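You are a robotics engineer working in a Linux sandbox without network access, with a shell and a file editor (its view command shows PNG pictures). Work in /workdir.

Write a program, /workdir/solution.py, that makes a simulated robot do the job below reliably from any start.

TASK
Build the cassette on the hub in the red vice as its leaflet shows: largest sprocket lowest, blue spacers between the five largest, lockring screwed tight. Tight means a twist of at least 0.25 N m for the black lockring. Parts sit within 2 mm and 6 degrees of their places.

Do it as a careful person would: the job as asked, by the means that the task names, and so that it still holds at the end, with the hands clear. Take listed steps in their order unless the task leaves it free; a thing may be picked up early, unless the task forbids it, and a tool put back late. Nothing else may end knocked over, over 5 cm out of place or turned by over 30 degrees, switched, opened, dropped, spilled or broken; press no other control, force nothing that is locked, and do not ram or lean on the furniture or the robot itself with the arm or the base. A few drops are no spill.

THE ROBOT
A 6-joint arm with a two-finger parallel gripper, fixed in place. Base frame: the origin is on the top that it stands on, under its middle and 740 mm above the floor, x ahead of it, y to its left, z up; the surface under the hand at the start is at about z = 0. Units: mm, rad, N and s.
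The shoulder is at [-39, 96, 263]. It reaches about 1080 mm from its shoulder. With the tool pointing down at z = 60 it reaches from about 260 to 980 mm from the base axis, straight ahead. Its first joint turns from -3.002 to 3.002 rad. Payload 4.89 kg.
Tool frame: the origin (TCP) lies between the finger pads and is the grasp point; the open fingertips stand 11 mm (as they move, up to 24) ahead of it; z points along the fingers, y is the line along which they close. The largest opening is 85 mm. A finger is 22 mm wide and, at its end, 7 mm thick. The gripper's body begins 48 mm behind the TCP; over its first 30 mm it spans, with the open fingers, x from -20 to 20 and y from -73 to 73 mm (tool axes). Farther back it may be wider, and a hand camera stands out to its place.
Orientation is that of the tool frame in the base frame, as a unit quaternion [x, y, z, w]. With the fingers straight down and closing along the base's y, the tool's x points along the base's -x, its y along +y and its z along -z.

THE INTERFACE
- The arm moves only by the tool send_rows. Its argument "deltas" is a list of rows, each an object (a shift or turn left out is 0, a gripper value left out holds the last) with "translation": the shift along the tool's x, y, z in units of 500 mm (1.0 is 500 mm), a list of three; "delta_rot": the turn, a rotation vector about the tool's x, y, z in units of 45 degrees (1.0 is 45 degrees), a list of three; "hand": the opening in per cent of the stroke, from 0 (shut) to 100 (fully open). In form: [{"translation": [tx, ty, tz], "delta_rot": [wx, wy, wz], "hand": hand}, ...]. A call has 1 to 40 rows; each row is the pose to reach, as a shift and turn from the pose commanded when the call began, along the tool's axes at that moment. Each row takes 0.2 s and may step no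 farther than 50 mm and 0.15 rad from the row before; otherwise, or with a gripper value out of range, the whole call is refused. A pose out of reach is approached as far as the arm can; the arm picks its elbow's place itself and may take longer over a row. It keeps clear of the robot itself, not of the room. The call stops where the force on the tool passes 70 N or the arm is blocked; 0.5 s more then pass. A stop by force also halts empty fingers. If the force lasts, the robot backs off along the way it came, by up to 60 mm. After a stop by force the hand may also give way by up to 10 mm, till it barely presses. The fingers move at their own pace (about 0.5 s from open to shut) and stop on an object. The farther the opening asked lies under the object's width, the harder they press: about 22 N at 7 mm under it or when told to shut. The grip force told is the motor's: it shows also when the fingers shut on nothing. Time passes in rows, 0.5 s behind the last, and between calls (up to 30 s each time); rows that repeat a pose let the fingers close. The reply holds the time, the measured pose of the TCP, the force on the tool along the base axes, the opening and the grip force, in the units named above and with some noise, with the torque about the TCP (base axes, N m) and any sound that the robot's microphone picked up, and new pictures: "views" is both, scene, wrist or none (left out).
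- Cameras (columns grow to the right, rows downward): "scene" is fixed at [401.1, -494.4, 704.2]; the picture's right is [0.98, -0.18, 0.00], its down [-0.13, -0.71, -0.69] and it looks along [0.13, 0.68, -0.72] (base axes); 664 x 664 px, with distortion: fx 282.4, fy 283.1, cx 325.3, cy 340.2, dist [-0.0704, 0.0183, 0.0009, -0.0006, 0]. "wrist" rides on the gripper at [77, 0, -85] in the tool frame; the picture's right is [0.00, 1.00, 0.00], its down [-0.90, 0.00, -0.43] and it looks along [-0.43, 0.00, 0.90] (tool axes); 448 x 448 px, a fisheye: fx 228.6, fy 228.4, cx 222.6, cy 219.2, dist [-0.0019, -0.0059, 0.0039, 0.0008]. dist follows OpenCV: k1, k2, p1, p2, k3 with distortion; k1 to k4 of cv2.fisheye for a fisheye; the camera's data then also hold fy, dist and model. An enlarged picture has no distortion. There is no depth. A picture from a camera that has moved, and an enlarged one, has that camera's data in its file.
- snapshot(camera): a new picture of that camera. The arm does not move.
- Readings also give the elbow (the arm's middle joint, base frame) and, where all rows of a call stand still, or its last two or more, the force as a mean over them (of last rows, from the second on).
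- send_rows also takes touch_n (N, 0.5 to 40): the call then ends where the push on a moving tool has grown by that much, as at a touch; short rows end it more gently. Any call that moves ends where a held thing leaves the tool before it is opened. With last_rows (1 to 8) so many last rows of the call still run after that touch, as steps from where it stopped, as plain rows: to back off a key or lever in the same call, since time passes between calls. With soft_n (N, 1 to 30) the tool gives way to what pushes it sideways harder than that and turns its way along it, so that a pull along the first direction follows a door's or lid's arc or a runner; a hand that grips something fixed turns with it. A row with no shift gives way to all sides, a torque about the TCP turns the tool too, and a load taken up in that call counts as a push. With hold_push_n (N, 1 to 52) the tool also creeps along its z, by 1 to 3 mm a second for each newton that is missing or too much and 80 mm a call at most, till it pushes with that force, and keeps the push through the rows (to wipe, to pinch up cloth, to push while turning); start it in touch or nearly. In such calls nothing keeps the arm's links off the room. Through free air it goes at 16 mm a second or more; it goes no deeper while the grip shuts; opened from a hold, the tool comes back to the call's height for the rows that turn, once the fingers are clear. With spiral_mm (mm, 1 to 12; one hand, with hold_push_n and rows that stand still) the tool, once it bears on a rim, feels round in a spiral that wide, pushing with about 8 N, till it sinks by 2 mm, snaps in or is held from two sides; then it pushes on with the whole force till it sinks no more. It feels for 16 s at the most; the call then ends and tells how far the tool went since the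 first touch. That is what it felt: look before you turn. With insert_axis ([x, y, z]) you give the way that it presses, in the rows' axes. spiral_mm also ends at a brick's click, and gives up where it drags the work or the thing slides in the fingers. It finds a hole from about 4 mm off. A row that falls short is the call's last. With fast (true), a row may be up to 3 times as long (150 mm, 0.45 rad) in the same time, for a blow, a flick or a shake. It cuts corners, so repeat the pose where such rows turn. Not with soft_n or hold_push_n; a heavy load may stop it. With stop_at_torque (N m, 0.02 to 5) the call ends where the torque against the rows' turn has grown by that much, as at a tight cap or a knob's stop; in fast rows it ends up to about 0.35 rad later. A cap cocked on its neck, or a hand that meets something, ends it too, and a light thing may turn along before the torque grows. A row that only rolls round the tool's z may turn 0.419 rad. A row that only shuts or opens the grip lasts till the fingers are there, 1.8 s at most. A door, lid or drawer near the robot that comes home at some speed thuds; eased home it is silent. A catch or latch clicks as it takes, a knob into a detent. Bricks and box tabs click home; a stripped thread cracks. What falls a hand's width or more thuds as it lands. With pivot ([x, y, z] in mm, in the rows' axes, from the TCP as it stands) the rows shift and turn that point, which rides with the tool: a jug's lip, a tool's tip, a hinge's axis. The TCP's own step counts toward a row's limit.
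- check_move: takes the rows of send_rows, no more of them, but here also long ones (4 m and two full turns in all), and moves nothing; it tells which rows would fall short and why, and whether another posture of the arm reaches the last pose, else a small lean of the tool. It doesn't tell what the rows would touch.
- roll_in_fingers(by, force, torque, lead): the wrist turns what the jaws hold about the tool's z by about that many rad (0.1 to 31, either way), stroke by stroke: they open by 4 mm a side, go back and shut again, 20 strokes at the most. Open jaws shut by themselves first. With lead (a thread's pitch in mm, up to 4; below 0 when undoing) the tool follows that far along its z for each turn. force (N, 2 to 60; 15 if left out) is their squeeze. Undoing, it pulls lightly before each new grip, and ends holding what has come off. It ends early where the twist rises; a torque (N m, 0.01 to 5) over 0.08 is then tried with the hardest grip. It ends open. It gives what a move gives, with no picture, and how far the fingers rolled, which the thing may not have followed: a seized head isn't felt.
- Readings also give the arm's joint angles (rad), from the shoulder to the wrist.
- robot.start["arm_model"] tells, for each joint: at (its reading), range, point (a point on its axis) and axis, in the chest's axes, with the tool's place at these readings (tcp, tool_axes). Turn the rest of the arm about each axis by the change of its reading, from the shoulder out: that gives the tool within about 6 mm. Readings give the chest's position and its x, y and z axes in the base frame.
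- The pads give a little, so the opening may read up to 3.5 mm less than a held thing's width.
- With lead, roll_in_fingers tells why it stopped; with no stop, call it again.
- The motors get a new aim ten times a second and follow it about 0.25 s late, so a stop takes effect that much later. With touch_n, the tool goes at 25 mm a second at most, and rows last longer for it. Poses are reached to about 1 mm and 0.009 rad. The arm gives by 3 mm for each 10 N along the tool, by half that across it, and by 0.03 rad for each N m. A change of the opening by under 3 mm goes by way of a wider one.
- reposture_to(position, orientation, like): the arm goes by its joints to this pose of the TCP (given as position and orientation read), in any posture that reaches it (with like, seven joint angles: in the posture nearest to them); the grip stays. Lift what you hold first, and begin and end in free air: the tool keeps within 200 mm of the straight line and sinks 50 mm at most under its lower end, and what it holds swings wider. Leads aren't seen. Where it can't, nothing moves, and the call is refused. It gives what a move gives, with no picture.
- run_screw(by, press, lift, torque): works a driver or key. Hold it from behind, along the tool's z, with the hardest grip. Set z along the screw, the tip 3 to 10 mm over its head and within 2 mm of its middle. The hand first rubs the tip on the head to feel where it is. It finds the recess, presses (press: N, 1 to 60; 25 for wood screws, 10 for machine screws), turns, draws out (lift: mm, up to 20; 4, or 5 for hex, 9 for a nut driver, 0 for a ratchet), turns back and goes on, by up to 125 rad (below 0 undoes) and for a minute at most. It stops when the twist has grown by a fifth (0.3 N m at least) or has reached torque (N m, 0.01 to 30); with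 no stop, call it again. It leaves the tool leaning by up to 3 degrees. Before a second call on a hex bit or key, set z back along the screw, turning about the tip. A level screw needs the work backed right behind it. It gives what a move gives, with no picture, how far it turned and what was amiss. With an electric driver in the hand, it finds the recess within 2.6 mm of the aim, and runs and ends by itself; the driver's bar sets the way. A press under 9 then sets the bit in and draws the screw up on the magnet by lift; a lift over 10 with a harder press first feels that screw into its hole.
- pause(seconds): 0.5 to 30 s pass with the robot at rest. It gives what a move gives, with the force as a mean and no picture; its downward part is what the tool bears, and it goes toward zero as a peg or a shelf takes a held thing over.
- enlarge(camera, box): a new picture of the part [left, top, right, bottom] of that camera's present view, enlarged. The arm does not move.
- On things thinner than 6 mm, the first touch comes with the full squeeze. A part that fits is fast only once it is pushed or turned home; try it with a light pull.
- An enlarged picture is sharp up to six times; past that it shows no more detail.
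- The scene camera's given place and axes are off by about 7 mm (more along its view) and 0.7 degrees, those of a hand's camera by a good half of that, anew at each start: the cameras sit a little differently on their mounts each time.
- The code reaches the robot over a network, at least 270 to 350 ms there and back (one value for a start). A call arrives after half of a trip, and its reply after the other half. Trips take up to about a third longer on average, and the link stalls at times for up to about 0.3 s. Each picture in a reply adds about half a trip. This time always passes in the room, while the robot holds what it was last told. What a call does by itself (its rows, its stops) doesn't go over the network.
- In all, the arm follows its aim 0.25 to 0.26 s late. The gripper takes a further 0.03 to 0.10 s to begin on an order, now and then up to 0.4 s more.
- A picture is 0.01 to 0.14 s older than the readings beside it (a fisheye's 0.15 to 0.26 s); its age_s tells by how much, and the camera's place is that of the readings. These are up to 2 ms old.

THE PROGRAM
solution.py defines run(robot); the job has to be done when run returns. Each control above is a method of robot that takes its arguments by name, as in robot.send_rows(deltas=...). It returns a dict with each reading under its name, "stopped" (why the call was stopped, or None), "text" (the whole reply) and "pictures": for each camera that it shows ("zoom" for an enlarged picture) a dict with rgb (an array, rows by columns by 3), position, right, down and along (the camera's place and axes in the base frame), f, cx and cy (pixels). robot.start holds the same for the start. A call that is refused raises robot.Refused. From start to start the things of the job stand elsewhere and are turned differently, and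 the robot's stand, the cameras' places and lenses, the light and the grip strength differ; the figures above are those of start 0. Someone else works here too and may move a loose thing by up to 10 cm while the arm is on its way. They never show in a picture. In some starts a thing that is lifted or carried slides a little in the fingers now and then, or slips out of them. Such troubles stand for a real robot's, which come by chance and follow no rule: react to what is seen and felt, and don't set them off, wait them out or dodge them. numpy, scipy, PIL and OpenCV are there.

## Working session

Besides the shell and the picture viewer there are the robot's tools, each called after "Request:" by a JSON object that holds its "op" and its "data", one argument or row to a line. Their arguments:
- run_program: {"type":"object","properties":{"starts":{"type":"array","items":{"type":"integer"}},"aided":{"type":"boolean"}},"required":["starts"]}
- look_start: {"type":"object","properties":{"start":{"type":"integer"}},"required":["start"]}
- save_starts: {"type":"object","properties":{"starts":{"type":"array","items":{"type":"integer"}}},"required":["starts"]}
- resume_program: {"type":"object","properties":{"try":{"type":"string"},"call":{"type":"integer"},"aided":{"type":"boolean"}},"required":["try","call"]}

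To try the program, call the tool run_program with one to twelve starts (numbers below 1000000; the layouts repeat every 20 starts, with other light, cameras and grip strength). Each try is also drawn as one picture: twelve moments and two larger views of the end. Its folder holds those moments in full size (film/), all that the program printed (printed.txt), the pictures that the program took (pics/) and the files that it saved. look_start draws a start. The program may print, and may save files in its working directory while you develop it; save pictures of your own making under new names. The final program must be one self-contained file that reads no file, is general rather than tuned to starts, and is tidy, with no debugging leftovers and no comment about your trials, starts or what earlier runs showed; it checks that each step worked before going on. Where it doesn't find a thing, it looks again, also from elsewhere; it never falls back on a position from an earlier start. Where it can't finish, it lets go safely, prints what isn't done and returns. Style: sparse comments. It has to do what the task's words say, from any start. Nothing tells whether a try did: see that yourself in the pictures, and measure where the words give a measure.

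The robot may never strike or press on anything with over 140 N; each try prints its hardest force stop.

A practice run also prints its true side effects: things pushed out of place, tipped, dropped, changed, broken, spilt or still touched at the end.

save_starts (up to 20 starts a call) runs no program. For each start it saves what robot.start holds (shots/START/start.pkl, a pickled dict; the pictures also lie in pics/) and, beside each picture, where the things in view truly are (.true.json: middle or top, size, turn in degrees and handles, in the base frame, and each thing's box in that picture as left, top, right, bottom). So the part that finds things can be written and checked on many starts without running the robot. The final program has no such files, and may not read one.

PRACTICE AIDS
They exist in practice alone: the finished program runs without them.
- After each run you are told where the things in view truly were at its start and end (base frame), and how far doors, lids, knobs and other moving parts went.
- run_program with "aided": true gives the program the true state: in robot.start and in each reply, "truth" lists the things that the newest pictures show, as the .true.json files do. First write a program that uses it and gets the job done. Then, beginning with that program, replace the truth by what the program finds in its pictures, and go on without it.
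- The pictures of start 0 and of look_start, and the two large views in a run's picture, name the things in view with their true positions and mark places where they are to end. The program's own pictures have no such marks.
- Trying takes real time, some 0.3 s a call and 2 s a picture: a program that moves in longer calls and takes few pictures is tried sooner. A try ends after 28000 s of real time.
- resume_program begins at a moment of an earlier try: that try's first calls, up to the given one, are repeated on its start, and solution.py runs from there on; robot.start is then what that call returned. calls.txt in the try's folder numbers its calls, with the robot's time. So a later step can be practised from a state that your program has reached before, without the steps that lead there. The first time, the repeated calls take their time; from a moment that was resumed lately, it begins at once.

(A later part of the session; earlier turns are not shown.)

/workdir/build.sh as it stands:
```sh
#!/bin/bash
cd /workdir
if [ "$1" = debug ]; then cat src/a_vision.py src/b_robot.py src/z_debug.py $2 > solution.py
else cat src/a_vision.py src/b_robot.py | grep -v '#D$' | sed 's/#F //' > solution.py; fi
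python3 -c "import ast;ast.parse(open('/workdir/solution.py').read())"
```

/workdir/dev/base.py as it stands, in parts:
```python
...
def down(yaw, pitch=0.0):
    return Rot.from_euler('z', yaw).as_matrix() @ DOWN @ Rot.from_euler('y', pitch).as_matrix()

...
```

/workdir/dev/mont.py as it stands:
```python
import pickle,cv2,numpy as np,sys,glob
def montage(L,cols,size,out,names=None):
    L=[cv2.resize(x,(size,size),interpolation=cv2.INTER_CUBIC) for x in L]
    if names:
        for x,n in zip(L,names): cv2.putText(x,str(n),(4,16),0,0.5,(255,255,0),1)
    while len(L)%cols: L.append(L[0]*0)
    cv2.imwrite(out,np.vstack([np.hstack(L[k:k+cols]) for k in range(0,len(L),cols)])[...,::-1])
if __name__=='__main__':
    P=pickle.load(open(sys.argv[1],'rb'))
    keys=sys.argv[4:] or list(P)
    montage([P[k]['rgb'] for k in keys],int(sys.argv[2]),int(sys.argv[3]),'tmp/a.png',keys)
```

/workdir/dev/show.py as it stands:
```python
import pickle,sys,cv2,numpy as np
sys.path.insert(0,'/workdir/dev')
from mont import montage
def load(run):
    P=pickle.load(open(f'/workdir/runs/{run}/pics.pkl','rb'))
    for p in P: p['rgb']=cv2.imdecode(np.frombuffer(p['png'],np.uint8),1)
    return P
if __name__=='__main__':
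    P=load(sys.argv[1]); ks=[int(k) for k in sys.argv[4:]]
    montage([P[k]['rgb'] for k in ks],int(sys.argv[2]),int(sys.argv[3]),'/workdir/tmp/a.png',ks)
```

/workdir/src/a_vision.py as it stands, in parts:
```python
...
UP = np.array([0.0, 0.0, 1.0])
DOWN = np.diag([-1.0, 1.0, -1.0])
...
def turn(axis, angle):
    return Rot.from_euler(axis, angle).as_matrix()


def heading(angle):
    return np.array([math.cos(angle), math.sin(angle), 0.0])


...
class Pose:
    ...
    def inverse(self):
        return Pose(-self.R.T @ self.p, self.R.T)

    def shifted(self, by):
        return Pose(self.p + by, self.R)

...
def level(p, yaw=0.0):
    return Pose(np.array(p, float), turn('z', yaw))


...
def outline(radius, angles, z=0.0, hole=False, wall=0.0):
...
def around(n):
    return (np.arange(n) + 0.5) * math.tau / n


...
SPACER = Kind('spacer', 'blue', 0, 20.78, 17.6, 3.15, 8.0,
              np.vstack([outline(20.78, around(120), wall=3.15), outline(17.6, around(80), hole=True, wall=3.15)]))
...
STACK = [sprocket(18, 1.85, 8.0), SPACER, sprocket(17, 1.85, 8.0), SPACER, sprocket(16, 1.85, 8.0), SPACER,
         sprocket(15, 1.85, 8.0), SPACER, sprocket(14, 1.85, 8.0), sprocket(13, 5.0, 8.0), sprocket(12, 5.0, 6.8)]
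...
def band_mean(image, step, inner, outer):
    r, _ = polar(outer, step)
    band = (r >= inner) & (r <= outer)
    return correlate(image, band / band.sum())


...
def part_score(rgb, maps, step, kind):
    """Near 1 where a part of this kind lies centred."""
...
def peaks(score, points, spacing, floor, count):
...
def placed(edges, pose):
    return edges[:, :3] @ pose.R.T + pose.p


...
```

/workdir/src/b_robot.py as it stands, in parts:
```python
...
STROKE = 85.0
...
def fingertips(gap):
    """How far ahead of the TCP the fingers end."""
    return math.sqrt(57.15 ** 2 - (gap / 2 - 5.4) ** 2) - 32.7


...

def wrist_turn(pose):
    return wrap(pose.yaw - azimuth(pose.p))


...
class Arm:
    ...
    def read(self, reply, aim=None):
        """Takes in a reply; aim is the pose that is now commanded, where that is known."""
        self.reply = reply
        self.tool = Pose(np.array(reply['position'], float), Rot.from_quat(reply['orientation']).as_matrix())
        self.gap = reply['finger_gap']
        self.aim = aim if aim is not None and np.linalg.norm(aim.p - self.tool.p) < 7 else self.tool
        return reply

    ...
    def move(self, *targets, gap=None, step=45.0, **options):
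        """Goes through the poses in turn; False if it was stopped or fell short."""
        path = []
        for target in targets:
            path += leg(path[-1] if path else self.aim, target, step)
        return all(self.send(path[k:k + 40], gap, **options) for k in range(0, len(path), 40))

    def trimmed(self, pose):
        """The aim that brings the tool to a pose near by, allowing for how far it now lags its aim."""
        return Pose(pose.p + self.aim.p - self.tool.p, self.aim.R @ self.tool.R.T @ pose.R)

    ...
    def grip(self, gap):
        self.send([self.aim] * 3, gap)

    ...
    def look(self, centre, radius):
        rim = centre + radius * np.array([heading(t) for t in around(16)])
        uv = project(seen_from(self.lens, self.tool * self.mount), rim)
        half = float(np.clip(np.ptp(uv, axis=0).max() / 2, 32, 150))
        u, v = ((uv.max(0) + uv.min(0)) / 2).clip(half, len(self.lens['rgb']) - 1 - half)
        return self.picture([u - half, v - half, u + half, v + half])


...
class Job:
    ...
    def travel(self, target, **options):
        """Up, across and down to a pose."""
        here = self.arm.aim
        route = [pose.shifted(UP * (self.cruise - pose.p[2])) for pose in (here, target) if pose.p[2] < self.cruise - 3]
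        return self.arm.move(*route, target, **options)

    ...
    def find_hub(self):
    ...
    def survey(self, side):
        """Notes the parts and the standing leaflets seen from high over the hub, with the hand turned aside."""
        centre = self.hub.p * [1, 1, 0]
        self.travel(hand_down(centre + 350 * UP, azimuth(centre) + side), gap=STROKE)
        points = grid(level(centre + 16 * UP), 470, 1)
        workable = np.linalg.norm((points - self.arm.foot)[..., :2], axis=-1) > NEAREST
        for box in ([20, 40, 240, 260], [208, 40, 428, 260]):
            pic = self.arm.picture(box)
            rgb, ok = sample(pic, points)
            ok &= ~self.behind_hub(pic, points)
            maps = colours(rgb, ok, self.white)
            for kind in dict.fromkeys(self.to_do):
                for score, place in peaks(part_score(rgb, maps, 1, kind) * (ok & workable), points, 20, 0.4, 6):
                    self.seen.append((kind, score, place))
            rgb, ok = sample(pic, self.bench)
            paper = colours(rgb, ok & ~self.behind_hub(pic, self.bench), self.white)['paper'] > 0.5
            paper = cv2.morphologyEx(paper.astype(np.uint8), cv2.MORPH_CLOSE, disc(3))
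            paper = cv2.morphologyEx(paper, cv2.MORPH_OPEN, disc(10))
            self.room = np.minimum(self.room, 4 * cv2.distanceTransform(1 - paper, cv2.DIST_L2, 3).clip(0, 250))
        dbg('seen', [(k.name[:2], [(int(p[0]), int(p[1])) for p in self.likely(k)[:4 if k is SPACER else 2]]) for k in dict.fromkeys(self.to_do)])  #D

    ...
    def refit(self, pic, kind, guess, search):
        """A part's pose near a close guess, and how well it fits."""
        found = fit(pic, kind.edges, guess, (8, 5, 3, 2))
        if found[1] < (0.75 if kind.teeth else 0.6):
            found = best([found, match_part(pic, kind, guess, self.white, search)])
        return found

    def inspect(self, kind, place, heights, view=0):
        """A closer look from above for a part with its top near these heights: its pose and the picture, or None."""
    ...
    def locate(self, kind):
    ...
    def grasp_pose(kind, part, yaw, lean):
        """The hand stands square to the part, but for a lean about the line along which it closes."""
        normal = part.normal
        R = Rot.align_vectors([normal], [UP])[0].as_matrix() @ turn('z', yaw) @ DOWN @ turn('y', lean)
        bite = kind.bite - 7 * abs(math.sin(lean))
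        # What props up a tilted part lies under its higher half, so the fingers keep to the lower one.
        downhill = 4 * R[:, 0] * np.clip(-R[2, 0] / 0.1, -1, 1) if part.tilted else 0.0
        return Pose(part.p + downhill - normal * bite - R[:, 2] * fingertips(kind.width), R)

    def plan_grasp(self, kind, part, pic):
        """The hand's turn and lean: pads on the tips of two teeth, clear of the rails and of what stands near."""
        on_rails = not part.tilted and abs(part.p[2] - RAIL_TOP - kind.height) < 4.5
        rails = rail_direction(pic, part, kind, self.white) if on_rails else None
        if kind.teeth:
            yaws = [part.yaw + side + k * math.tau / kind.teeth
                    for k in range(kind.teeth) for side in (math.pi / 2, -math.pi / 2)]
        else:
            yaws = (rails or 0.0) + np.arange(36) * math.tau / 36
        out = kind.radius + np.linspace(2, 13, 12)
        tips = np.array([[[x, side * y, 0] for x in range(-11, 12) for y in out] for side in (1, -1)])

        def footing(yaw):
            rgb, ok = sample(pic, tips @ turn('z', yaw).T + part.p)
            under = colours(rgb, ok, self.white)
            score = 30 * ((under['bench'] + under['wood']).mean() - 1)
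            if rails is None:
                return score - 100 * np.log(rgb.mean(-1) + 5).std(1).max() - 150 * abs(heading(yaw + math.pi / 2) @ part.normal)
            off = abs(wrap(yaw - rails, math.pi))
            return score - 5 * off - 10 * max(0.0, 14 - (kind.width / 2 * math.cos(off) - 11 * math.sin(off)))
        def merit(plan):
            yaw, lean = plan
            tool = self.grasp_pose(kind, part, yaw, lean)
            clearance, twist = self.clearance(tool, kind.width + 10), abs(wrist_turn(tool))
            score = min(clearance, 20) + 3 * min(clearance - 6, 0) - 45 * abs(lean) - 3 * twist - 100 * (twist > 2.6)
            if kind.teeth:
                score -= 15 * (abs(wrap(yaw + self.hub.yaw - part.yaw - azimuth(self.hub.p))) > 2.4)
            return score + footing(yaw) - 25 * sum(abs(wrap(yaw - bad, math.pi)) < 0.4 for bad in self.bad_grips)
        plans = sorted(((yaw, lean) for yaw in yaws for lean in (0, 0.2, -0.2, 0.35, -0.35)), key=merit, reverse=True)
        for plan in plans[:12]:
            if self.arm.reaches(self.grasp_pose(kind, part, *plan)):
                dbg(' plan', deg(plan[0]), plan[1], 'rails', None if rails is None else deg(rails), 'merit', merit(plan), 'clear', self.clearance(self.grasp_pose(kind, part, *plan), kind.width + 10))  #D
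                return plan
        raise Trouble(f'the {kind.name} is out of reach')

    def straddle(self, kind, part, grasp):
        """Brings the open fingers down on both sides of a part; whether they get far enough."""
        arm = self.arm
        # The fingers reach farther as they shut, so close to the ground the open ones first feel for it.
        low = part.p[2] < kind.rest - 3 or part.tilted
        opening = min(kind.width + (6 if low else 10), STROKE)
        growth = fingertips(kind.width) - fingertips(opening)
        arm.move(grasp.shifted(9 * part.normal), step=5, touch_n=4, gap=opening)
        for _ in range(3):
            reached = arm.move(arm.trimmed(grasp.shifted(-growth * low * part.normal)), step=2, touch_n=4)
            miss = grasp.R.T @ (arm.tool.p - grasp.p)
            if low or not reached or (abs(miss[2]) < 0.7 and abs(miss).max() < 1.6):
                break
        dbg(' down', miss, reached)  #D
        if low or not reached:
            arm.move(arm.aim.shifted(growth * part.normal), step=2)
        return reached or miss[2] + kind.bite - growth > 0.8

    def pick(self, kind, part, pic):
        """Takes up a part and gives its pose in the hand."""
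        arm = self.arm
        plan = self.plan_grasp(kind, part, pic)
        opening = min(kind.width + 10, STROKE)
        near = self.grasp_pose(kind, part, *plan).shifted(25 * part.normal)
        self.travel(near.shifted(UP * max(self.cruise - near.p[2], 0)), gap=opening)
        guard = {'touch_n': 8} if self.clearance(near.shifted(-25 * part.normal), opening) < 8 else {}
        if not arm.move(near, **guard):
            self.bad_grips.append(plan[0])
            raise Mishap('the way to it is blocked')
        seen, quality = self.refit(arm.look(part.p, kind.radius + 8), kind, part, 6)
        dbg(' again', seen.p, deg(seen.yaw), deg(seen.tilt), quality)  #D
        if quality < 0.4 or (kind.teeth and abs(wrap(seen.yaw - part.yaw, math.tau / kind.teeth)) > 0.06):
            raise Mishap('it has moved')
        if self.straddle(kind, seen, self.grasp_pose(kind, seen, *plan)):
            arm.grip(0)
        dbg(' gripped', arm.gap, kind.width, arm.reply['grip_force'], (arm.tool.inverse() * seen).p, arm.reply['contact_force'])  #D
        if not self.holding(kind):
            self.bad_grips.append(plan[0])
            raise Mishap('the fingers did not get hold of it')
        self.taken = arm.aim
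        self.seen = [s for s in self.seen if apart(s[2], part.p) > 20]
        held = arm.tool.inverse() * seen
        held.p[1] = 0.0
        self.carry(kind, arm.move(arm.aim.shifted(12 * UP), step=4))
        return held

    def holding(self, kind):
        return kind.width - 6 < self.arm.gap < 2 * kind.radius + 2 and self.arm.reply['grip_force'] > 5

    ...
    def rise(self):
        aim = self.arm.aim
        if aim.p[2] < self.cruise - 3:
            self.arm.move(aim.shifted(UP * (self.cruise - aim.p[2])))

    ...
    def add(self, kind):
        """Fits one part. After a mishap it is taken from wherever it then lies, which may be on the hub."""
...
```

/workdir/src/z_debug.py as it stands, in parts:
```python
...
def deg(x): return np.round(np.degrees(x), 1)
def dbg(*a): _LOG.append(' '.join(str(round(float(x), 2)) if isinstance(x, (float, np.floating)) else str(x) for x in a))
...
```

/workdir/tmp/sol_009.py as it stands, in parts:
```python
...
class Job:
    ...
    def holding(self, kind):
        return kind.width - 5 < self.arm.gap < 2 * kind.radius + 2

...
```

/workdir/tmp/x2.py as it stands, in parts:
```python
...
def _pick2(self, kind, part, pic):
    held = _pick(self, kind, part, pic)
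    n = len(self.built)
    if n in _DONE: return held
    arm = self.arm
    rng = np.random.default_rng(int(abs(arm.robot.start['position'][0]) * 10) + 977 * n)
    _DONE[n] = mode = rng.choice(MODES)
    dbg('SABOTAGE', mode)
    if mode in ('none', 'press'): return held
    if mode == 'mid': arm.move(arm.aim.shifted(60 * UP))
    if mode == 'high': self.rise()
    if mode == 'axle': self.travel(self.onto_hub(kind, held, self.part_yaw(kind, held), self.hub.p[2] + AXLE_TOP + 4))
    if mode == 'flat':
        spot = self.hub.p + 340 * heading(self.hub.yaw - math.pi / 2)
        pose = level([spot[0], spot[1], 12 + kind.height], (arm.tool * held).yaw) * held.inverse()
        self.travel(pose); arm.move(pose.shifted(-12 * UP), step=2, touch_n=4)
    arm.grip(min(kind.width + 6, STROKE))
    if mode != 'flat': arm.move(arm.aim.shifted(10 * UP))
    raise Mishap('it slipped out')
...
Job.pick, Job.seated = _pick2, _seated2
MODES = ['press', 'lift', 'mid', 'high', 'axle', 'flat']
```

Request:
{"op": "run_program", "data": {
  "starts": [138]
}}

```text
start 138: the program ran to its end; ended at 450 s after 313 calls; force stops 2, the hardest at 70 N; side effects: none; picture: runs/026_start138/film.png
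truly, at the start (base frame, mm): eighteen-tooth sprocket middle [371.0, 122.0, 15.0], turned 15.0 degrees; sprocket spacer middle [650.0, 197.0, 15.0], turned -8.0 degrees; seventeen-tooth sprocket middle [344.0, 223.0, 15.0], turned 15.0 degrees; sprocket spacer middle [715.0, 42.0, 15.0], turned -8.0 degrees; sixteen-tooth sprocket middle [318.0, 323.0, 15.0], turned 15.0 degrees; sprocket spacer middle [725.0, 116.0, 15.0], turned -8.0 degrees; fifteen-tooth sprocket middle [467.0, 147.0, 15.0], turned 15.0 degrees; sprocket spacer middle [735.0, 191.0, 15.0], turned -8.0 degrees; fourteen-tooth sprocket middle [441.0, 249.0, 15.0], turned 15.0 degrees; thirteen-tooth sprocket middle [414.0, 348.0, 16.0], turned 15.0 degrees; twelve-tooth sprocket middle [632.0, 63.0, 16.0], turned -8.0 degrees; black lockring middle [692.0, 307.0, 7.0], turned -32.0 degrees
truly, at the end (base frame, mm): eighteen-tooth sprocket middle [675.0, -17.0, 1.0], turned 18.0 degrees; sprocket spacer middle [650.0, 197.0, 15.0], turned -8.0 degrees; seventeen-tooth sprocket middle [344.0, 223.0, 15.0], turned 15.0 degrees; sprocket spacer middle [715.0, 42.0, 15.0], turned -8.0 degrees; sixteen-tooth sprocket middle [318.0, 323.0, 15.0], turned 15.0 degrees; sprocket spacer middle [725.0, 116.0, 15.0], turned -8.0 degrees; fifteen-tooth sprocket middle [467.0, 147.0, 15.0], turned 15.0 degrees; sprocket spacer middle [735.0, 191.0, 15.0], turned -8.0 degrees; fourteen-tooth sprocket middle [551.0, -55.0, 1.0], turned 12.0 degrees; thirteen-tooth sprocket middle [414.0, 348.0, 16.0], turned 15.0 degrees; twelve-tooth sprocket middle [632.0, 63.0, 16.0], turned -8.0 degrees; black lockring middle [692.0, 307.0, 7.0], turned -32.0 degrees; spacer rest middle [683.0, 122.0, 7.0], turned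 -8.0 degrees; chain box middle [880.0, -52.0, 14.0], turned 93.0 degrees; puncture kit middle [890.0, 73.0, 11.0], turned 86.0 degrees; valve core box middle [885.0, 173.0, 12.0], turned -5.0 degrees
14 b0.0 u3: z 0.0>-0.2>1.5 Fz 5 gap -3.3/1 | up -3.3/0 partz 2.5 it 5.1
14 b0.5 u3: z 0.1>0.6>1.5 Fz 4 gap -3.4/0 | up -3.4/0 partz 2.3 it 5.2
14 b1.0 u3: z 0.2>1.1>1.7 Fz 4 gap -3.4/1 | up -3.4/0 partz 2.4 it 5.9
14 b0.0 u6: z 0.2>0.1>1.3 Fz 8 gap -5.7/1 | up -6.1/0 partz 2.3 it 4.1
14 b0.5 u6: z 0.2>0.9>1.6 Fz 6 gap -6.3/1 | up -6.5/0 partz 2.5 it 4.7
14 b1.0 u6: z 0.3>1.7>1.7 Fz 5 gap -5.8/0 | up -6.3/0 partz 2.3 it 6.2
14 b0.0 u50: z 0.2>-0.3>1.4 Fz 16 gap -49.1/1 | up -49.6/0 partz 11.9 it -8.8
14 b0.5 u50: z 0.3>0.8>-0.1 Fz 5 gap -51.2/0 | up -50.8/0 partz 2.4 it 4.9
14 b1.0 u50: z -0.1>0.7>-0.3 Fz 12 gap -50.6/0 | up -50.6/0 partz 2.5 it 1.3
18 b0.0 u3: z 0.0>0.4>1.4 Fz 5 gap -2.9/1 | up -2.9/0 partz 2.4 it 4.2
18 b0.5 u3: z 0.3>1.0>1.4 Fz 3 gap -2.6/0 | up -2.7/0 partz 2.0 it 5.7
18 b1.0 u3: z 0.0>0.4>1.1 Fz 3 gap -2.6/2 | up -2.8/0 partz 1.8 it 6.5
18 b0.0 u6: z 0.0>-0.6>1.9 Fz 8 gap -4.8/2 | up -5.5/0 partz 2.3 it 0.6
18 b0.5 u6: z -0.1>-0.0>1.7 Fz 7 gap -5.0/3 | up -5.4/0 partz 2.1 it 4.7
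18 b1.0 u6: z 0.2>0.1>1.6 Fz 7 gap -5.2/2 | up -5.7/0 partz 2.2 it 4.7
18 b0.0 u50: z 0.0>-0.6>1.2 Fz 10 gap -49.0/2 | up -49.6/0 partz 9.5 it -4.6
18 b0.5 u50: z 0.1>0.5>0.8 Fz 23 gap -48.7/4 | up -49.8/0 partz 6.7 it -5.3
18 b1.0 u50: z -0.1>0.5>1.6 Fz 4 gap -50.1/0 | up -50.1/0 partz 2.4 it 6.4
The cassette is built and its lockring is tight.
```

```bash
cd /workdir && grep -n "pic" runs/026_start138/log.txt | sed -n 14,40p | cut -c1-150
```

```text
28: plan 0.1 0 rails None merit 17.71 clear 100.0 [pic 16]
29:   stopped: stopped in row 5: the force on the tool changed by as much a [550.1 -40.7  18. ] [-1.0, 0.2, 1.1] [pic 17] [pic 18] [pic 19]
31: plan 0.2 0 rails None merit 17.71 clear 100.0 [pic 20]
32:   stopped: stopped in row 5: the force on the tool changed by as much a [549.8 -41.   18.1] [-0.3, -0.1, 1.0] [pic 21] [pic 22] [pic 23]
34: plan 0.3 0 rails None merit 17.7 clear 100.0 [pic 24]
35:   stopped: stopped in row 5: the force on the tool changed by as much a [550.6 -39.7  18.2] [-0.3, 0.4, 1.5] [pic 25] [pic 26] [pic 27]
37: plan 0.3 0 rails None merit 17.78 clear 100.0 [pic 28]
38:   stopped: stopped in row 4: the force on the tool changed by as much a [550.2 -40.   18.2] [-0.2, 0.3, -0.5] [pic 29] [pic 30] [pic 31]
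40: plan 0.0 0 rails None merit 17.83 clear 100.0 [pic 32]
41:   stopped: stopped in row 4: the force on the tool changed by as much a [549.9 -42.7  18.2] [-0.2, -0.4, 0.9] [pic 33] [pic 34] [pic 35]
43: plan -0.1 0 rails None merit 17.79 clear 100.0 [pic 36]
44:   stopped: stopped in row 5: the force on the tool changed by as much a [550.7 -42.3  18.3] [-0.1, 0.5, 1.6] [pic 37] [pic 38] [pic 39]
46: plan -0.2 0 rails None merit 17.91 clear 100.0 [pic 40]
47:   stopped: stopped in row 5: the force on the tool changed by as much a [550.4 -42.   18.2] [-0.4, -0.7, 0.6] [pic 41] [pic 42] [pic 43]
49: plan 0.1 0 rails None merit 16.85 clear 100.0 [pic 44]
51:   stopped: stopped in row 1: the force on the tool passed its limit at  [550.3 -54.2  24.3] [-0.9, -0.4, 4.7] [pic 45] [pic 46] [pic 47]
53: plan -0.4 0 rails None merit 17.85 clear 100.0 [pic 48]
54:   stopped: stopped in row 4: the force on the tool changed by as much a [550.4 -54.6  17.9] [-0.8, 0.5, 0.8] [pic 49] [pic 50] [pic 51]
56: plan 104.7 0 rails 103.8 merit 15.39 clear 87.48 [pic 52]
60:   stopped: stopped in row 5: the force on the tool changed by as much a [650.1 -42.6  16.1] [-0.4, 0.3, 0.6] [pic 53]
62: plan -15.2 0 rails None merit 17.63 clear 100.0 [pic 54]
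63:   stopped: stopped in row 5: the force on the tool changed by as much a [649.5 -41.1  12.8] [0.0, -0.4, 1.2] [pic 55] [pic 56] [pic 57]
65: plan -15.4 0 rails None merit 17.62 clear 100.0 [pic 58]
66:   stopped: stopped in row 5: the force on the tool changed by as much a [649.5 -40.7  13.1] [-0.7, 0.0, 0.7] [pic 59] [pic 60] [pic 61]
68: plan -15.4 0 rails None merit 17.53 clear 100.0 [pic 62]
69:   stopped: stopped in row 5: the force on the tool changed by as much a [650.2 -42.4  12.8] [-0.4, -0.6, 1.9] [pic 63] [pic 64] [pic 65]
71: plan -15.3 0 rails None merit 17.63 clear 100.0 [pic 66]
```

```bash
cd /workdir && python3 dev/show.py 026_start138 3 440 17 18 30 41 42 43
```

```text
(no output)
```

View /workdir/tmp/a.png

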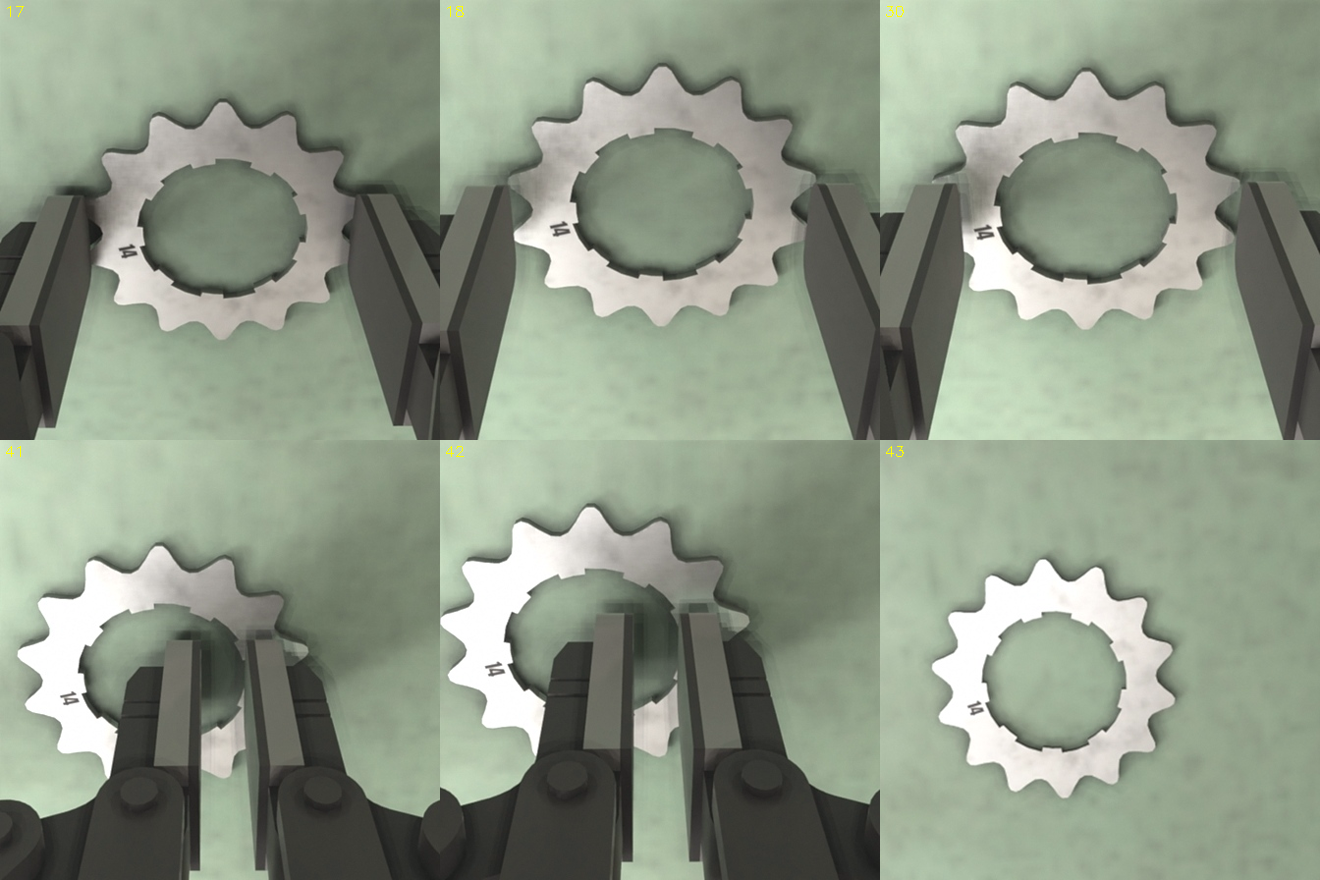

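```bash
cd /workdir && for d in runs/023_* runs/024_*; do awk -v d=$d '/again/{a=$0} /plan/{p=$0} /down \[/{w=$0} /gripped/{split(a,x,/[][]/); n=split(x[2],c," "); if(c[3]<4.5 && $3>45) print substr(d,6), "|", substr(a,8,45), "|", substr(p,7,12), "|", w, "|", substr($0,10,70)}' $d/log.txt; done | grep -v 024_start121 | cut -c1-200; grep -n -A12 "gripped 6.*2[0-9]\.[0-9]* *\]\|gripped [56][0-9].* 1[5-9]\.[0-9]* *\]" runs/023_start131/log.txt | head -30 | cut -c1-170
```

```text
024_start138 | [813.17 108.68   2.77] -0.5 0.1 1.0 | 29.5 0 rails |  down [-0.41 -0.56 -3.36] False | 0.2 61.71 27.6 [ 1.71  1.4  22.62] [-3.3, 0.3, 15.2]
024_start138 | [814.62 109.08   2.55] -0.6 0.1 1.0 | 329.5 0 rail |  down [-0.38  0.7  -3.98] False | 0.1 61.71 30.1 [ 1.31 -2.25 22.73] [0.3, 1.4, 14.2]
024_start138 | [815.17 107.34   2.56] -1.9 0.1 1.0 | -67.9 0 rail |  down [-0.1   0.42 -3.87] False | 0.1 61.71 28.3 [ 2.35 -2.11 23.03] [-0.2, 0.3, 3.3]
024_start138 | [812.09 104.89   2.76] 0.4 0.1 1.0 | 78.3 0 rails |  down [-0.63 -0.49 -3.67] False | 0.1 61.71 27.7 [ 1.16  0.38 22.73] [-2.4, -0.4, 13.7]
024_start138 | [821.59 104.15   2.51] 2.2 0.1 1.0 | 356.2 0 rail |  down [-1.49 -1.06 -3.82] False | 0.0 61.71 27.9 [ 4.    0.66 22.67] [-1.3, 2.8, 15.0]
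024_start138 | [822.25  98.24   2.7 ] 1.4 0.1 0.99 | 55.3 0 rails |  down [ 1.18  0.22 -3.73] False | 0.1 61.71 28.1 [-0.32  0.55 22.8 ] [-2.8, 0.5, 13.0]
024_start138 | [832.21  90.65   2.63] -1.8 0.1 1.0 | 4.2 0 rails  |  down [ 0.77 -0.79 -3.7 ] False | 0.0 61.71 31.3 [ 0.74 -0.19 22.46] [-0.2, 1.9, 13.6]
296: gripped 50.1 49.33 41.2 [-2.35  0.03 15.8 ] [-0.6, 1.0, 2.4] [pic 145]
297- in hand [ 0.84 -0.04 15.67] moved [ 3.19 -0.04 -0.13] tilt 2.0 dyaw -0.2 0.54 50.1 [pic 146]
298- in hand [ 0.38 -0.   15.61] moved [-0.46  0.04 -0.06] tilt 2.0 dyaw -0.0 0.95 50.1
299- off [0.03 0.79 8.61] -0.2 2.0
300- lowered: top -2.26 lowest -0.09 xy [-0.42 -0.29] [-0.3, -0.4, -0.8] [pic 147]
301- seated -0.51 yaw 0.0 tilt 1.4 0.58 144
302-== lockring call 494 t 877.6 [pic 148]
303- inspect lockring [672.7  382.63  14.57] -5.0 0.5 0.8
304- plan 340.0 0 rails None merit 17.4 clear 23.02 [pic 149]
305- again [672.21 383.09  13.74] -5.0 1.4 0.77
306- down [-0.66 -0.07  0.48] True
307- gripped 40.8 40.8 40.6 [ 0.38  0.12 14.27] [-0.5, -0.9, -0.3]
308-SABOTAGE flat
```

```bash
cd /workdir && grep -n -A14 "SABOTAGE flat" runs/023_start131/log.txt | head -40 | cut -c1-170; grep -n -B1 -A8 "inspect 17" runs/023_start131/log.txt | tail -22 | cut -c1-170
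```

```text
53:SABOTAGE flat
54-   stopped: stopped in row 6: the force on the tool changed by as much a [599.4 -82.8  22.7] [0.6, 0.0, 0.2]
55-MISHAP it slipped out
56-== spacer call 91 t 163.7 [pic 27]
57- inspect spacer [809.1  163.83  18.47] -4.0 1.5 0.76
58- plan 55.8 0 rails 55.8 merit 17.68 clear 100.0 [pic 28]
59- again [809.29 163.58  17.78] -2.0 0.3 0.7
60- down [0.37 0.59 0.63] True
61- gripped 41.7 41.56 40.1 [-0.4  -0.45 14.02] [-0.2, 0.1, -0.4] [pic 29]
62- in hand [-0.81 -0.1  15.01] moved [-0.41 -0.1   1.  ] tilt 0.8 dyaw -0.6 0.59 41.7 [pic 30]
63- in hand [-0.64 -0.11 14.62] moved [ 0.17 -0.02 -0.39] tilt 1.2 dyaw -0.2 0.61 41.7
64- off [-0.46 -1.06  5.87] -0.2 1.2
65-   stopped: stopped in row 9: the force on the tool changed by as much a [598.2 258.2 155.2] [0.5, 0.3, -1.2]
66- lowered: top -10.61 lowest 12.17 xy [0.09 0.04] [0.5, 0.3, -1.2]
67-   stopped: stopped in row 10: it sank and bears again, or is held from  [597.6 257.2 142.4] [-0.2, 1.9, 1.4]
--
76:SABOTAGE flat
77-   stopped: stopped in row 4: the force on the tool changed by as much a [599.3 -83.   17.6] [0.3, -0.9, 0.0]
78-MISHAP it slipped out
79-== 17-tooth sprocket call 124 t 222.3 [pic 34]
80- inspect 17-tooth sprocket [446.82 147.21  15.45] 0.0 0.0 0.0 [pic 35] [pic 36]
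81-seen [('17', [(598, -74), (445, 147)]), ('sp', [(778, 269), (851, 225)]), ('16', [(447, 149), (440, 252)]), ('15', [(446, 151), (438, 255)]), ('14', [(440, 256), (432,
82-seen [('17', [(598, -74), (445, 147)]), ('sp', [(778, 269), (851, 225)]), ('16', [(447, 149), (440, 252)]), ('15', [(446, 151), (439, 255)]), ('14', [(440, 256), (449,
83- inspect 17-tooth sprocket [599.76 -82.73   5.96] 3.6 0.2 1.0
84- plan 347.7 0 rails None merit 19.77 clear 100.0 [pic 40]
85- again [599.71 -82.55   5.56] 3.5 0.0 1.0
86-   stopped: stopped in row 6: the force on the tool changed by as much a [600.  -81.4  14.3] [0.5, 1.1, -0.1]
87- down [-0.04  1.19 -0.53] False
88- gripped 69.5 69.9 40.8 [-0.1  -0.03 10.94] [-1.4, 1.4, 5.4] [pic 41]
89- in hand [-0.13 -0.05 11.32] moved [-0.04 -0.05  0.37] tilt 0.3 dyaw -0.0 0.9 69.5 [pic 42]
90- in hand [-0.12 -0.02 11.3 ] moved [ 0.02  0.03 -0.02] tilt 0.3 dyaw 0.0 0.93 69.5
--
308:SABOTAGE flat
309-   stopped: stopped in row 6: the force on the tool changed by as much a [598.  -81.3  27.9] [-0.7, -0.1, 0.7]
310-MISHAP it slipped out
311-== lockring call 509 t 906.7 [pic 150]
312- inspect lockring [226.12 341.21  16.53] 1.3 5.6 0.35 [pic 151] [pic 152]
313-seen [('lo', [(596, -78), (523, 616)])] [pic 153] [pic 154]
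314-seen [('lo', [(597, -79), (240, 343)])] [pic 155]
315- inspect lockring [596.6  -81.3   15.03] 9.1 1.8 0.87
70-== 17-tooth sprocket call 110 t 198.4 [pic 32]
71: inspect 17-tooth sprocket [340.62 249.59  17.07] 3.2 0.9 0.95
72- plan 410.9 0 rails 93.2 merit 10.54 clear 100.0 [pic 33]
73- again [341.6  251.09  16.41] 3.2 0.8 0.96
74- down [0.83 0.23 0.03] True
75- gripped 69.8 69.9 40.4 [-0.56 -0.26  8.69] [-0.7, 0.0, 1.7]
76-SABOTAGE flat
77-   stopped: stopped in row 4: the force on the tool changed by as much a [599.3 -83.   17.6] [0.3, -0.9, 0.0]
78-MISHAP it slipped out
79-== 17-tooth sprocket call 124 t 222.3 [pic 34]
80: inspect 17-tooth sprocket [446.82 147.21  15.45] 0.0 0.0 0.0 [pic 35] [pic 36]
81-seen [('17', [(598, -74), (445, 147)]), ('sp', [(778, 269), (851, 225)]), ('16', [(447, 149), (440, 252)]), ('15', [(446, 151), (438, 255)]), ('14', [(440, 256), (432,
82-seen [('17', [(598, -74), (445, 147)]), ('sp', [(778, 269), (851, 225)]), ('16', [(447, 149), (440, 252)]), ('15', [(446, 151), (439, 255)]), ('14', [(440, 256), (449,
83: inspect 17-tooth sprocket [599.76 -82.73   5.96] 3.6 0.2 1.0
84- plan 347.7 0 rails None merit 19.77 clear 100.0 [pic 40]
85- again [599.71 -82.55   5.56] 3.5 0.0 1.0
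86-   stopped: stopped in row 6: the force on the tool changed by as much a [600.  -81.4  14.3] [0.5, 1.1, -0.1]
87- down [-0.04  1.19 -0.53] False
88- gripped 69.5 69.9 40.8 [-0.1  -0.03 10.94] [-1.4, 1.4, 5.4] [pic 41]
89- in hand [-0.13 -0.05 11.32] moved [-0.04 -0.05  0.37] tilt 0.3 dyaw -0.0 0.9 69.5 [pic 42]
90- in hand [-0.12 -0.02 11.3 ] moved [ 0.02  0.03 -0.02] tilt 0.3 dyaw 0.0 0.93 69.5
91- off [-0.08 -0.33  3.31] 0.0 0.3
```

```bash
cd /workdir && cat > tmp/x3.py <<'E'


# dev only: grips on a thin sprocket that lies flat on the bench
import dataclasses
def _report(self, s, kind, part, width, down, opening):
    arm = self.arm
    s += f' Fz {arm.reply["contact_force"][2]:.0f} gap {arm.gap - width:.1f}/{arm.reply["grip_force"]:.0f}'
    arm.move(arm.aim.shifted(8 * UP), step=3)
    s += f' | up {arm.gap - width:.1f}/{arm.reply["grip_force"]:.0f}'
    p2, q = self.refit(arm.look(part.p + 6 * UP, kind.radius + 8), kind, part.shifted(6 * UP), 6)
    s += f' rose {p2.p[2] - part.p[2]:.1f} tilt {deg(p2.tilt)}'
    if arm.reply['grip_force'] > 2: arm.move(down.shifted(1 * UP), step=3)
    print(s)
    arm.grip(opening); self.rise()
def _build(self):
    self.find_hub()
    arm = self.arm
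    kind = STACK[8]
    for bite in (3.0, 2.4, 1.8, 1.2):
        part, pic = self.locate(kind)
        k = dataclasses.replace(kind, bite=bite)
        plan = self.plan_grasp(kind, part, pic); part.p[2] = 15.45
        grasp = self.grasp_pose(k, part, *plan)
        arm.move(grasp.shifted(9 * UP), gap=kind.width + 6); arm.move(arm.trimmed(grasp), step=2); arm.move(arm.trimmed(grasp), step=2)
        z1 = 15.45 - arm.tool.p[2] + fingertips(kind.width); down = arm.aim
        arm.grip(kind.width - 6)
        _report(self, f'rails bite {z1:.1f}', kind, part, kind.width, down, kind.width + 8)
    held = self.pick(kind, *self.locate(kind))
    spot = self.hub.p + 300 * heading(self.hub.yaw - math.pi / 2)
    pose = level([spot[0], spot[1], 12 + kind.height], (arm.tool * held).yaw) * held.inverse()
    self.travel(pose); arm.move(pose.shifted(-12 * UP), step=2, touch_n=4)
    arm.grip(min(kind.width + 6, STROKE)); self.rise()
    for mode, a, back, under in (('bore', 0, 0.3, 7), ('bore', 0, 0, 7), ('bore', 0, -0.7, 7), ('bore', 0, 0, 3), ('lean', 0.3, 0, 6), ('lean', 0.6, 0, 6), ('lean', 0.6, -0.7, 6), ('lean', -0.6, 0, 6),
                                 ('gap', 0.5, 0, 6), ('gap', 0.5, -0.7, 6), ('out', 0, 0, 7), ('out', 0, -0.7, 7)):
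        found = self.inspect(kind, spot, (kind.height + 1,))
        if not found: break
        part, pic = found; spot = part.p
        yaw = self.plan_grasp(kind, part, pic)[0]
        if mode == 'lean': yaw += math.pi / kind.teeth
        R = turn('z', yaw) @ DOWN @ turn('y', a)
        width = {'bore': kind.width / 2 - 12.5, 'lean': 2 * kind.radius, 'gap': kind.width - 8, 'out': 10}[mode]
        opening = {'bore': width + 8, 'out': 0, 'gap': kind.width + 6}.get(mode, width + 6)
        centre = part.p * [1, 1, 0] + (R[:, 1] * (12.5 + width / 2) if mode == 'bore' else 0)
        grasp = Pose(centre - R @ [-11 * np.sign(R[2, 0]) * (a != 0), 0, fingertips(width)], R)
        arm.move(grasp.shifted(10 * UP), gap=opening)
        arm.move(arm.trimmed(grasp.shifted(-6 * UP)), step=2, touch_n=4)
        z0 = arm.tool.p[2] - grasp.p[2]
        arm.move(arm.aim.shifted((back + max(fingertips(width) - fingertips(opening), 0) * math.cos(a)) * UP), step=2)
        z1 = arm.tool.p[2] - grasp.p[2]; down = arm.aim
        arm.grip(width + under if mode == 'out' else width - under)
        arm.look(part.p, kind.radius + 12)
        _report(self, f'{mode} {a} b{back} u{under}: z {z0:.1f}>{z1:.1f}>{arm.tool.p[2] - grasp.p[2]:.1f}', kind, part, width, down, opening)
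Job.build = _build
E
./build.sh debug tmp/x3.py
```

```text
(no output)
```

Request:
{"op": "run_program", "data": {
  "starts": [138]
}}

```text
start 138: the program ran to its end; ended at 368 s after 243 calls; force stops 0; side effects: none; picture: runs/027_start138/film.png
truly, at the start (base frame, mm): eighteen-tooth sprocket middle [371.0, 122.0, 15.0], turned 15.0 degrees; sprocket spacer middle [650.0, 197.0, 15.0], turned -8.0 degrees; seventeen-tooth sprocket middle [344.0, 223.0, 15.0], turned 15.0 degrees; sprocket spacer middle [715.0, 42.0, 15.0], turned -8.0 degrees; sixteen-tooth sprocket middle [318.0, 323.0, 15.0], turned 15.0 degrees; sprocket spacer middle [725.0, 116.0, 15.0], turned -8.0 degrees; fifteen-tooth sprocket middle [467.0, 147.0, 15.0], turned 15.0 degrees; sprocket spacer middle [735.0, 191.0, 15.0], turned -8.0 degrees; fourteen-tooth sprocket middle [441.0, 249.0, 15.0], turned 15.0 degrees; thirteen-tooth sprocket middle [414.0, 348.0, 16.0], turned 15.0 degrees; twelve-tooth sprocket middle [632.0, 63.0, 16.0], turned -8.0 degrees; black lockring middle [692.0, 307.0, 7.0], turned -32.0 degrees
truly, at the end (base frame, mm): eighteen-tooth sprocket middle [371.0, 122.0, 15.0], turned 15.0 degrees; sprocket spacer middle [650.0, 197.0, 15.0], turned -8.0 degrees; seventeen-tooth sprocket middle [344.0, 223.0, 15.0], turned 15.0 degrees; sprocket spacer middle [715.0, 42.0, 15.0], turned -8.0 degrees; sixteen-tooth sprocket middle [318.0, 323.0, 15.0], turned 15.0 degrees; sprocket spacer middle [725.0, 116.0, 15.0], turned -8.0 degrees; fifteen-tooth sprocket middle [467.0, 147.0, 15.0], turned 15.0 degrees; sprocket spacer middle [735.0, 191.0, 15.0], turned -8.0 degrees; fourteen-tooth sprocket middle [546.0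, -41.0, 1.0], turned 8.0 degrees; thirteen-tooth sprocket middle [414.0, 348.0, 16.0], turned 15.0 degrees; twelve-tooth sprocket middle [632.0, 63.0, 16.0], turned -8.0 degrees; black lockring middle [692.0, 307.0, 7.0], turned -32.0 degrees; spacer rest middle [683.0, 122.0, 7.0], turned -8.0 degrees; sprocket rest middle [392.0, 236.0, 7.0], turned 15.0 degrees; chain box middle [880.0, -52.0, 14.0], turned 93.0 degrees; puncture kit middle [890.0, 73.0, 11.0], turned 86.0 degrees
rails bite 3.1 Fz -1 gap 0.3/22 | up 0.3/22 rose 9.3 tilt 1.5
rails bite 2.9 Fz -0 gap 0.3/23 | up 0.3/22 rose 9.5 tilt 0.7
rails bite 2.0 Fz 2 gap -1.2/15 | up -1.2/15 rose 7.7 tilt 3.3
rails bite 1.0 Fz 2 gap -1.0/14 | up -1.0/13 rose 8.0 tilt 1.9
bore 0 b0.3 u7: z -0.4>-0.4>1.4 Fz 5 gap -14.6/1 | up -6.5/0 rose -0.8 tilt 0.0
bore 0 b0 u7: z -0.2>-0.2>1.3 Fz 6 gap -7.6/0 | up -7.6/0 rose -1.0 tilt 0.0
bore 0 b-0.7 u7: z -0.5>-0.6>1.7 Fz 2 gap -6.4/0 | up -6.4/0 rose -0.8 tilt 0.0
bore 0 b0 u3: z -0.4>-0.4>0.9 Fz 4 gap -3.1/0 | up -2.7/0 rose -0.9 tilt 0.0
lean 0.3 b0 u6: z -1.4>0.1>0.4 Fz 1 gap -1.7/12 | up -1.7/12 rose 6.5 tilt 0.2
lean 0.6 b0 u6: z -1.1>-0.1>0.4 Fz 3 gap -2.0/12 | up -2.0/12 rose 6.8 tilt 0.4
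lean 0.6 b-0.7 u6: z -1.3>-1.2>0.4 Fz 6 gap -1.7/10 | up -1.7/10 rose 5.7 tilt 0.2
lean -0.6 b0 u6: z -1.1>0.3>0.6 Fz 0 gap -1.8/12 | up -1.8/12 rose 6.1 tilt 0.1
gap 0.5 b0 u6: z -2.8>-0.3>2.2 Fz 7 gap -6.0/1 | up -6.2/0 rose -1.2 tilt 0.2
gap 0.5 b-0.7 u6: z -2.8>-0.9>2.3 Fz 9 gap -5.9/1 | up -6.5/0 rose -1.1 tilt 0.1
out 0 b0 u7: z -0.5>-0.5>1.3 Fz 6 gap 7.0/0 | up 7.0/0 rose -0.7 tilt 0.0
out 0 b-0.7 u7: z -0.5>-0.5>1.3 Fz 5 gap 7.1/0 | up 7.1/0 rose -0.6 tilt 0.0
The cassette is built and its lockring is tight.
```

```bash
cd /workdir && python3 - <<'E'
p='src/b_robot.py'; s=open(p).read()
def rep(a,b):
    global s
    assert s.count(a)==1,(s.count(a),a)
    s=s.replace(a,b)
rep('''def wrist_turn(pose):''','''def lies_low(kind, part):
    return part.tilted or part.p[2] < kind.rest - 3


def hugs_ground(kind, part):
    """Level pads ride up over so thin a plate; it has to be taken by their corners."""
    return kind.height < 3 and lies_low(kind, part) and not part.tilted


def wrist_turn(pose):''')
rep('''            for kind in dict.fromkeys(self.to_do):
                for score, place in peaks(part_score(rgb, maps, 1, kind) * (ok & workable), points, 20, 0.4, 6):
''','''            grounded = band_mean(maps['bench'] + maps['wood'] - 0.3 * ok, 1, 30, 60) > 0
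            for kind in dict.fromkeys(self.to_do):
                scores = part_score(rgb, maps, 1, kind) * (ok & workable & grounded)
                for score, place in peaks(scores, points, 20, 0.4, 6):
''')
rep('''        bite = kind.bite - 7 * abs(math.sin(lean))
''','''        if hugs_ground(kind, part):
            tips = placed(outline(kind.radius, around(kind.teeth), -kind.bite), part)
            across = tips @ R[:, 1]
            corner = np.array([-10 * np.sign(R[2, 0]), 0, fingertips(kind.width)])
            return Pose((tips[across.argmin()] + tips[across.argmax()]) / 2 - R @ corner, R)
        bite = kind.bite - 7 * abs(math.sin(lean))
''')
rep('''        if kind.teeth:
            yaws = [part.yaw + side + k * math.tau / kind.teeth
                    for k in range(kind.teeth) for side in (math.pi / 2, -math.pi / 2)]
        else:
            yaws = (rails or 0.0) + np.arange(36) * math.tau / 36
''','''        if kind.teeth:
            yaws = part.yaw + np.add.outer(np.arange(kind.teeth) * math.tau / kind.teeth, [math.pi / 2, -math.pi / 2]).ravel()
        else:
            yaws = (rails or 0.0) + np.arange(36) * math.tau / 36
        leans = (0, 0.2, -0.2, 0.35, -0.35)
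        if hugs_ground(kind, part):
            yaws, leans = yaws + math.pi / kind.teeth / (1 + kind.teeth % 2), (0.3, -0.3)
''')
rep("for lean in (0, 0.2, -0.2, 0.35, -0.35)), key","for lean in leans), key")
rep("low = part.p[2] < kind.rest - 3 or part.tilted","low = lies_low(kind, part)")
rep('''            arm.grip(0)
        dbg(' gripped\'''','''            arm.grip(kind.width - 6 if lies_low(kind, seen) else 0)
        dbg(' gripped\'''')
rep("return kind.width - 6 < self.arm.gap <","return kind.width - 5 < self.arm.gap <")
open(p,'w').write(s)
p='tmp/x2.py'; s=open(p).read()
rep("spot = self.hub.p + 340 * heading(self.hub.yaw - math.pi / 2)","spot = self.hub.p + 300 * heading(self.hub.yaw - math.pi / 2) + (0 if kind is not SPACER else 30 + 25 * n) * heading(self.hub.yaw)")
rep("MODES = ['press', 'lift', 'mid', 'high', 'axle', 'flat']","MODES = ['flat']")
open(p,'w').write(s)
E
./build.sh debug tmp/x2.py
```

```text
(no output)
```

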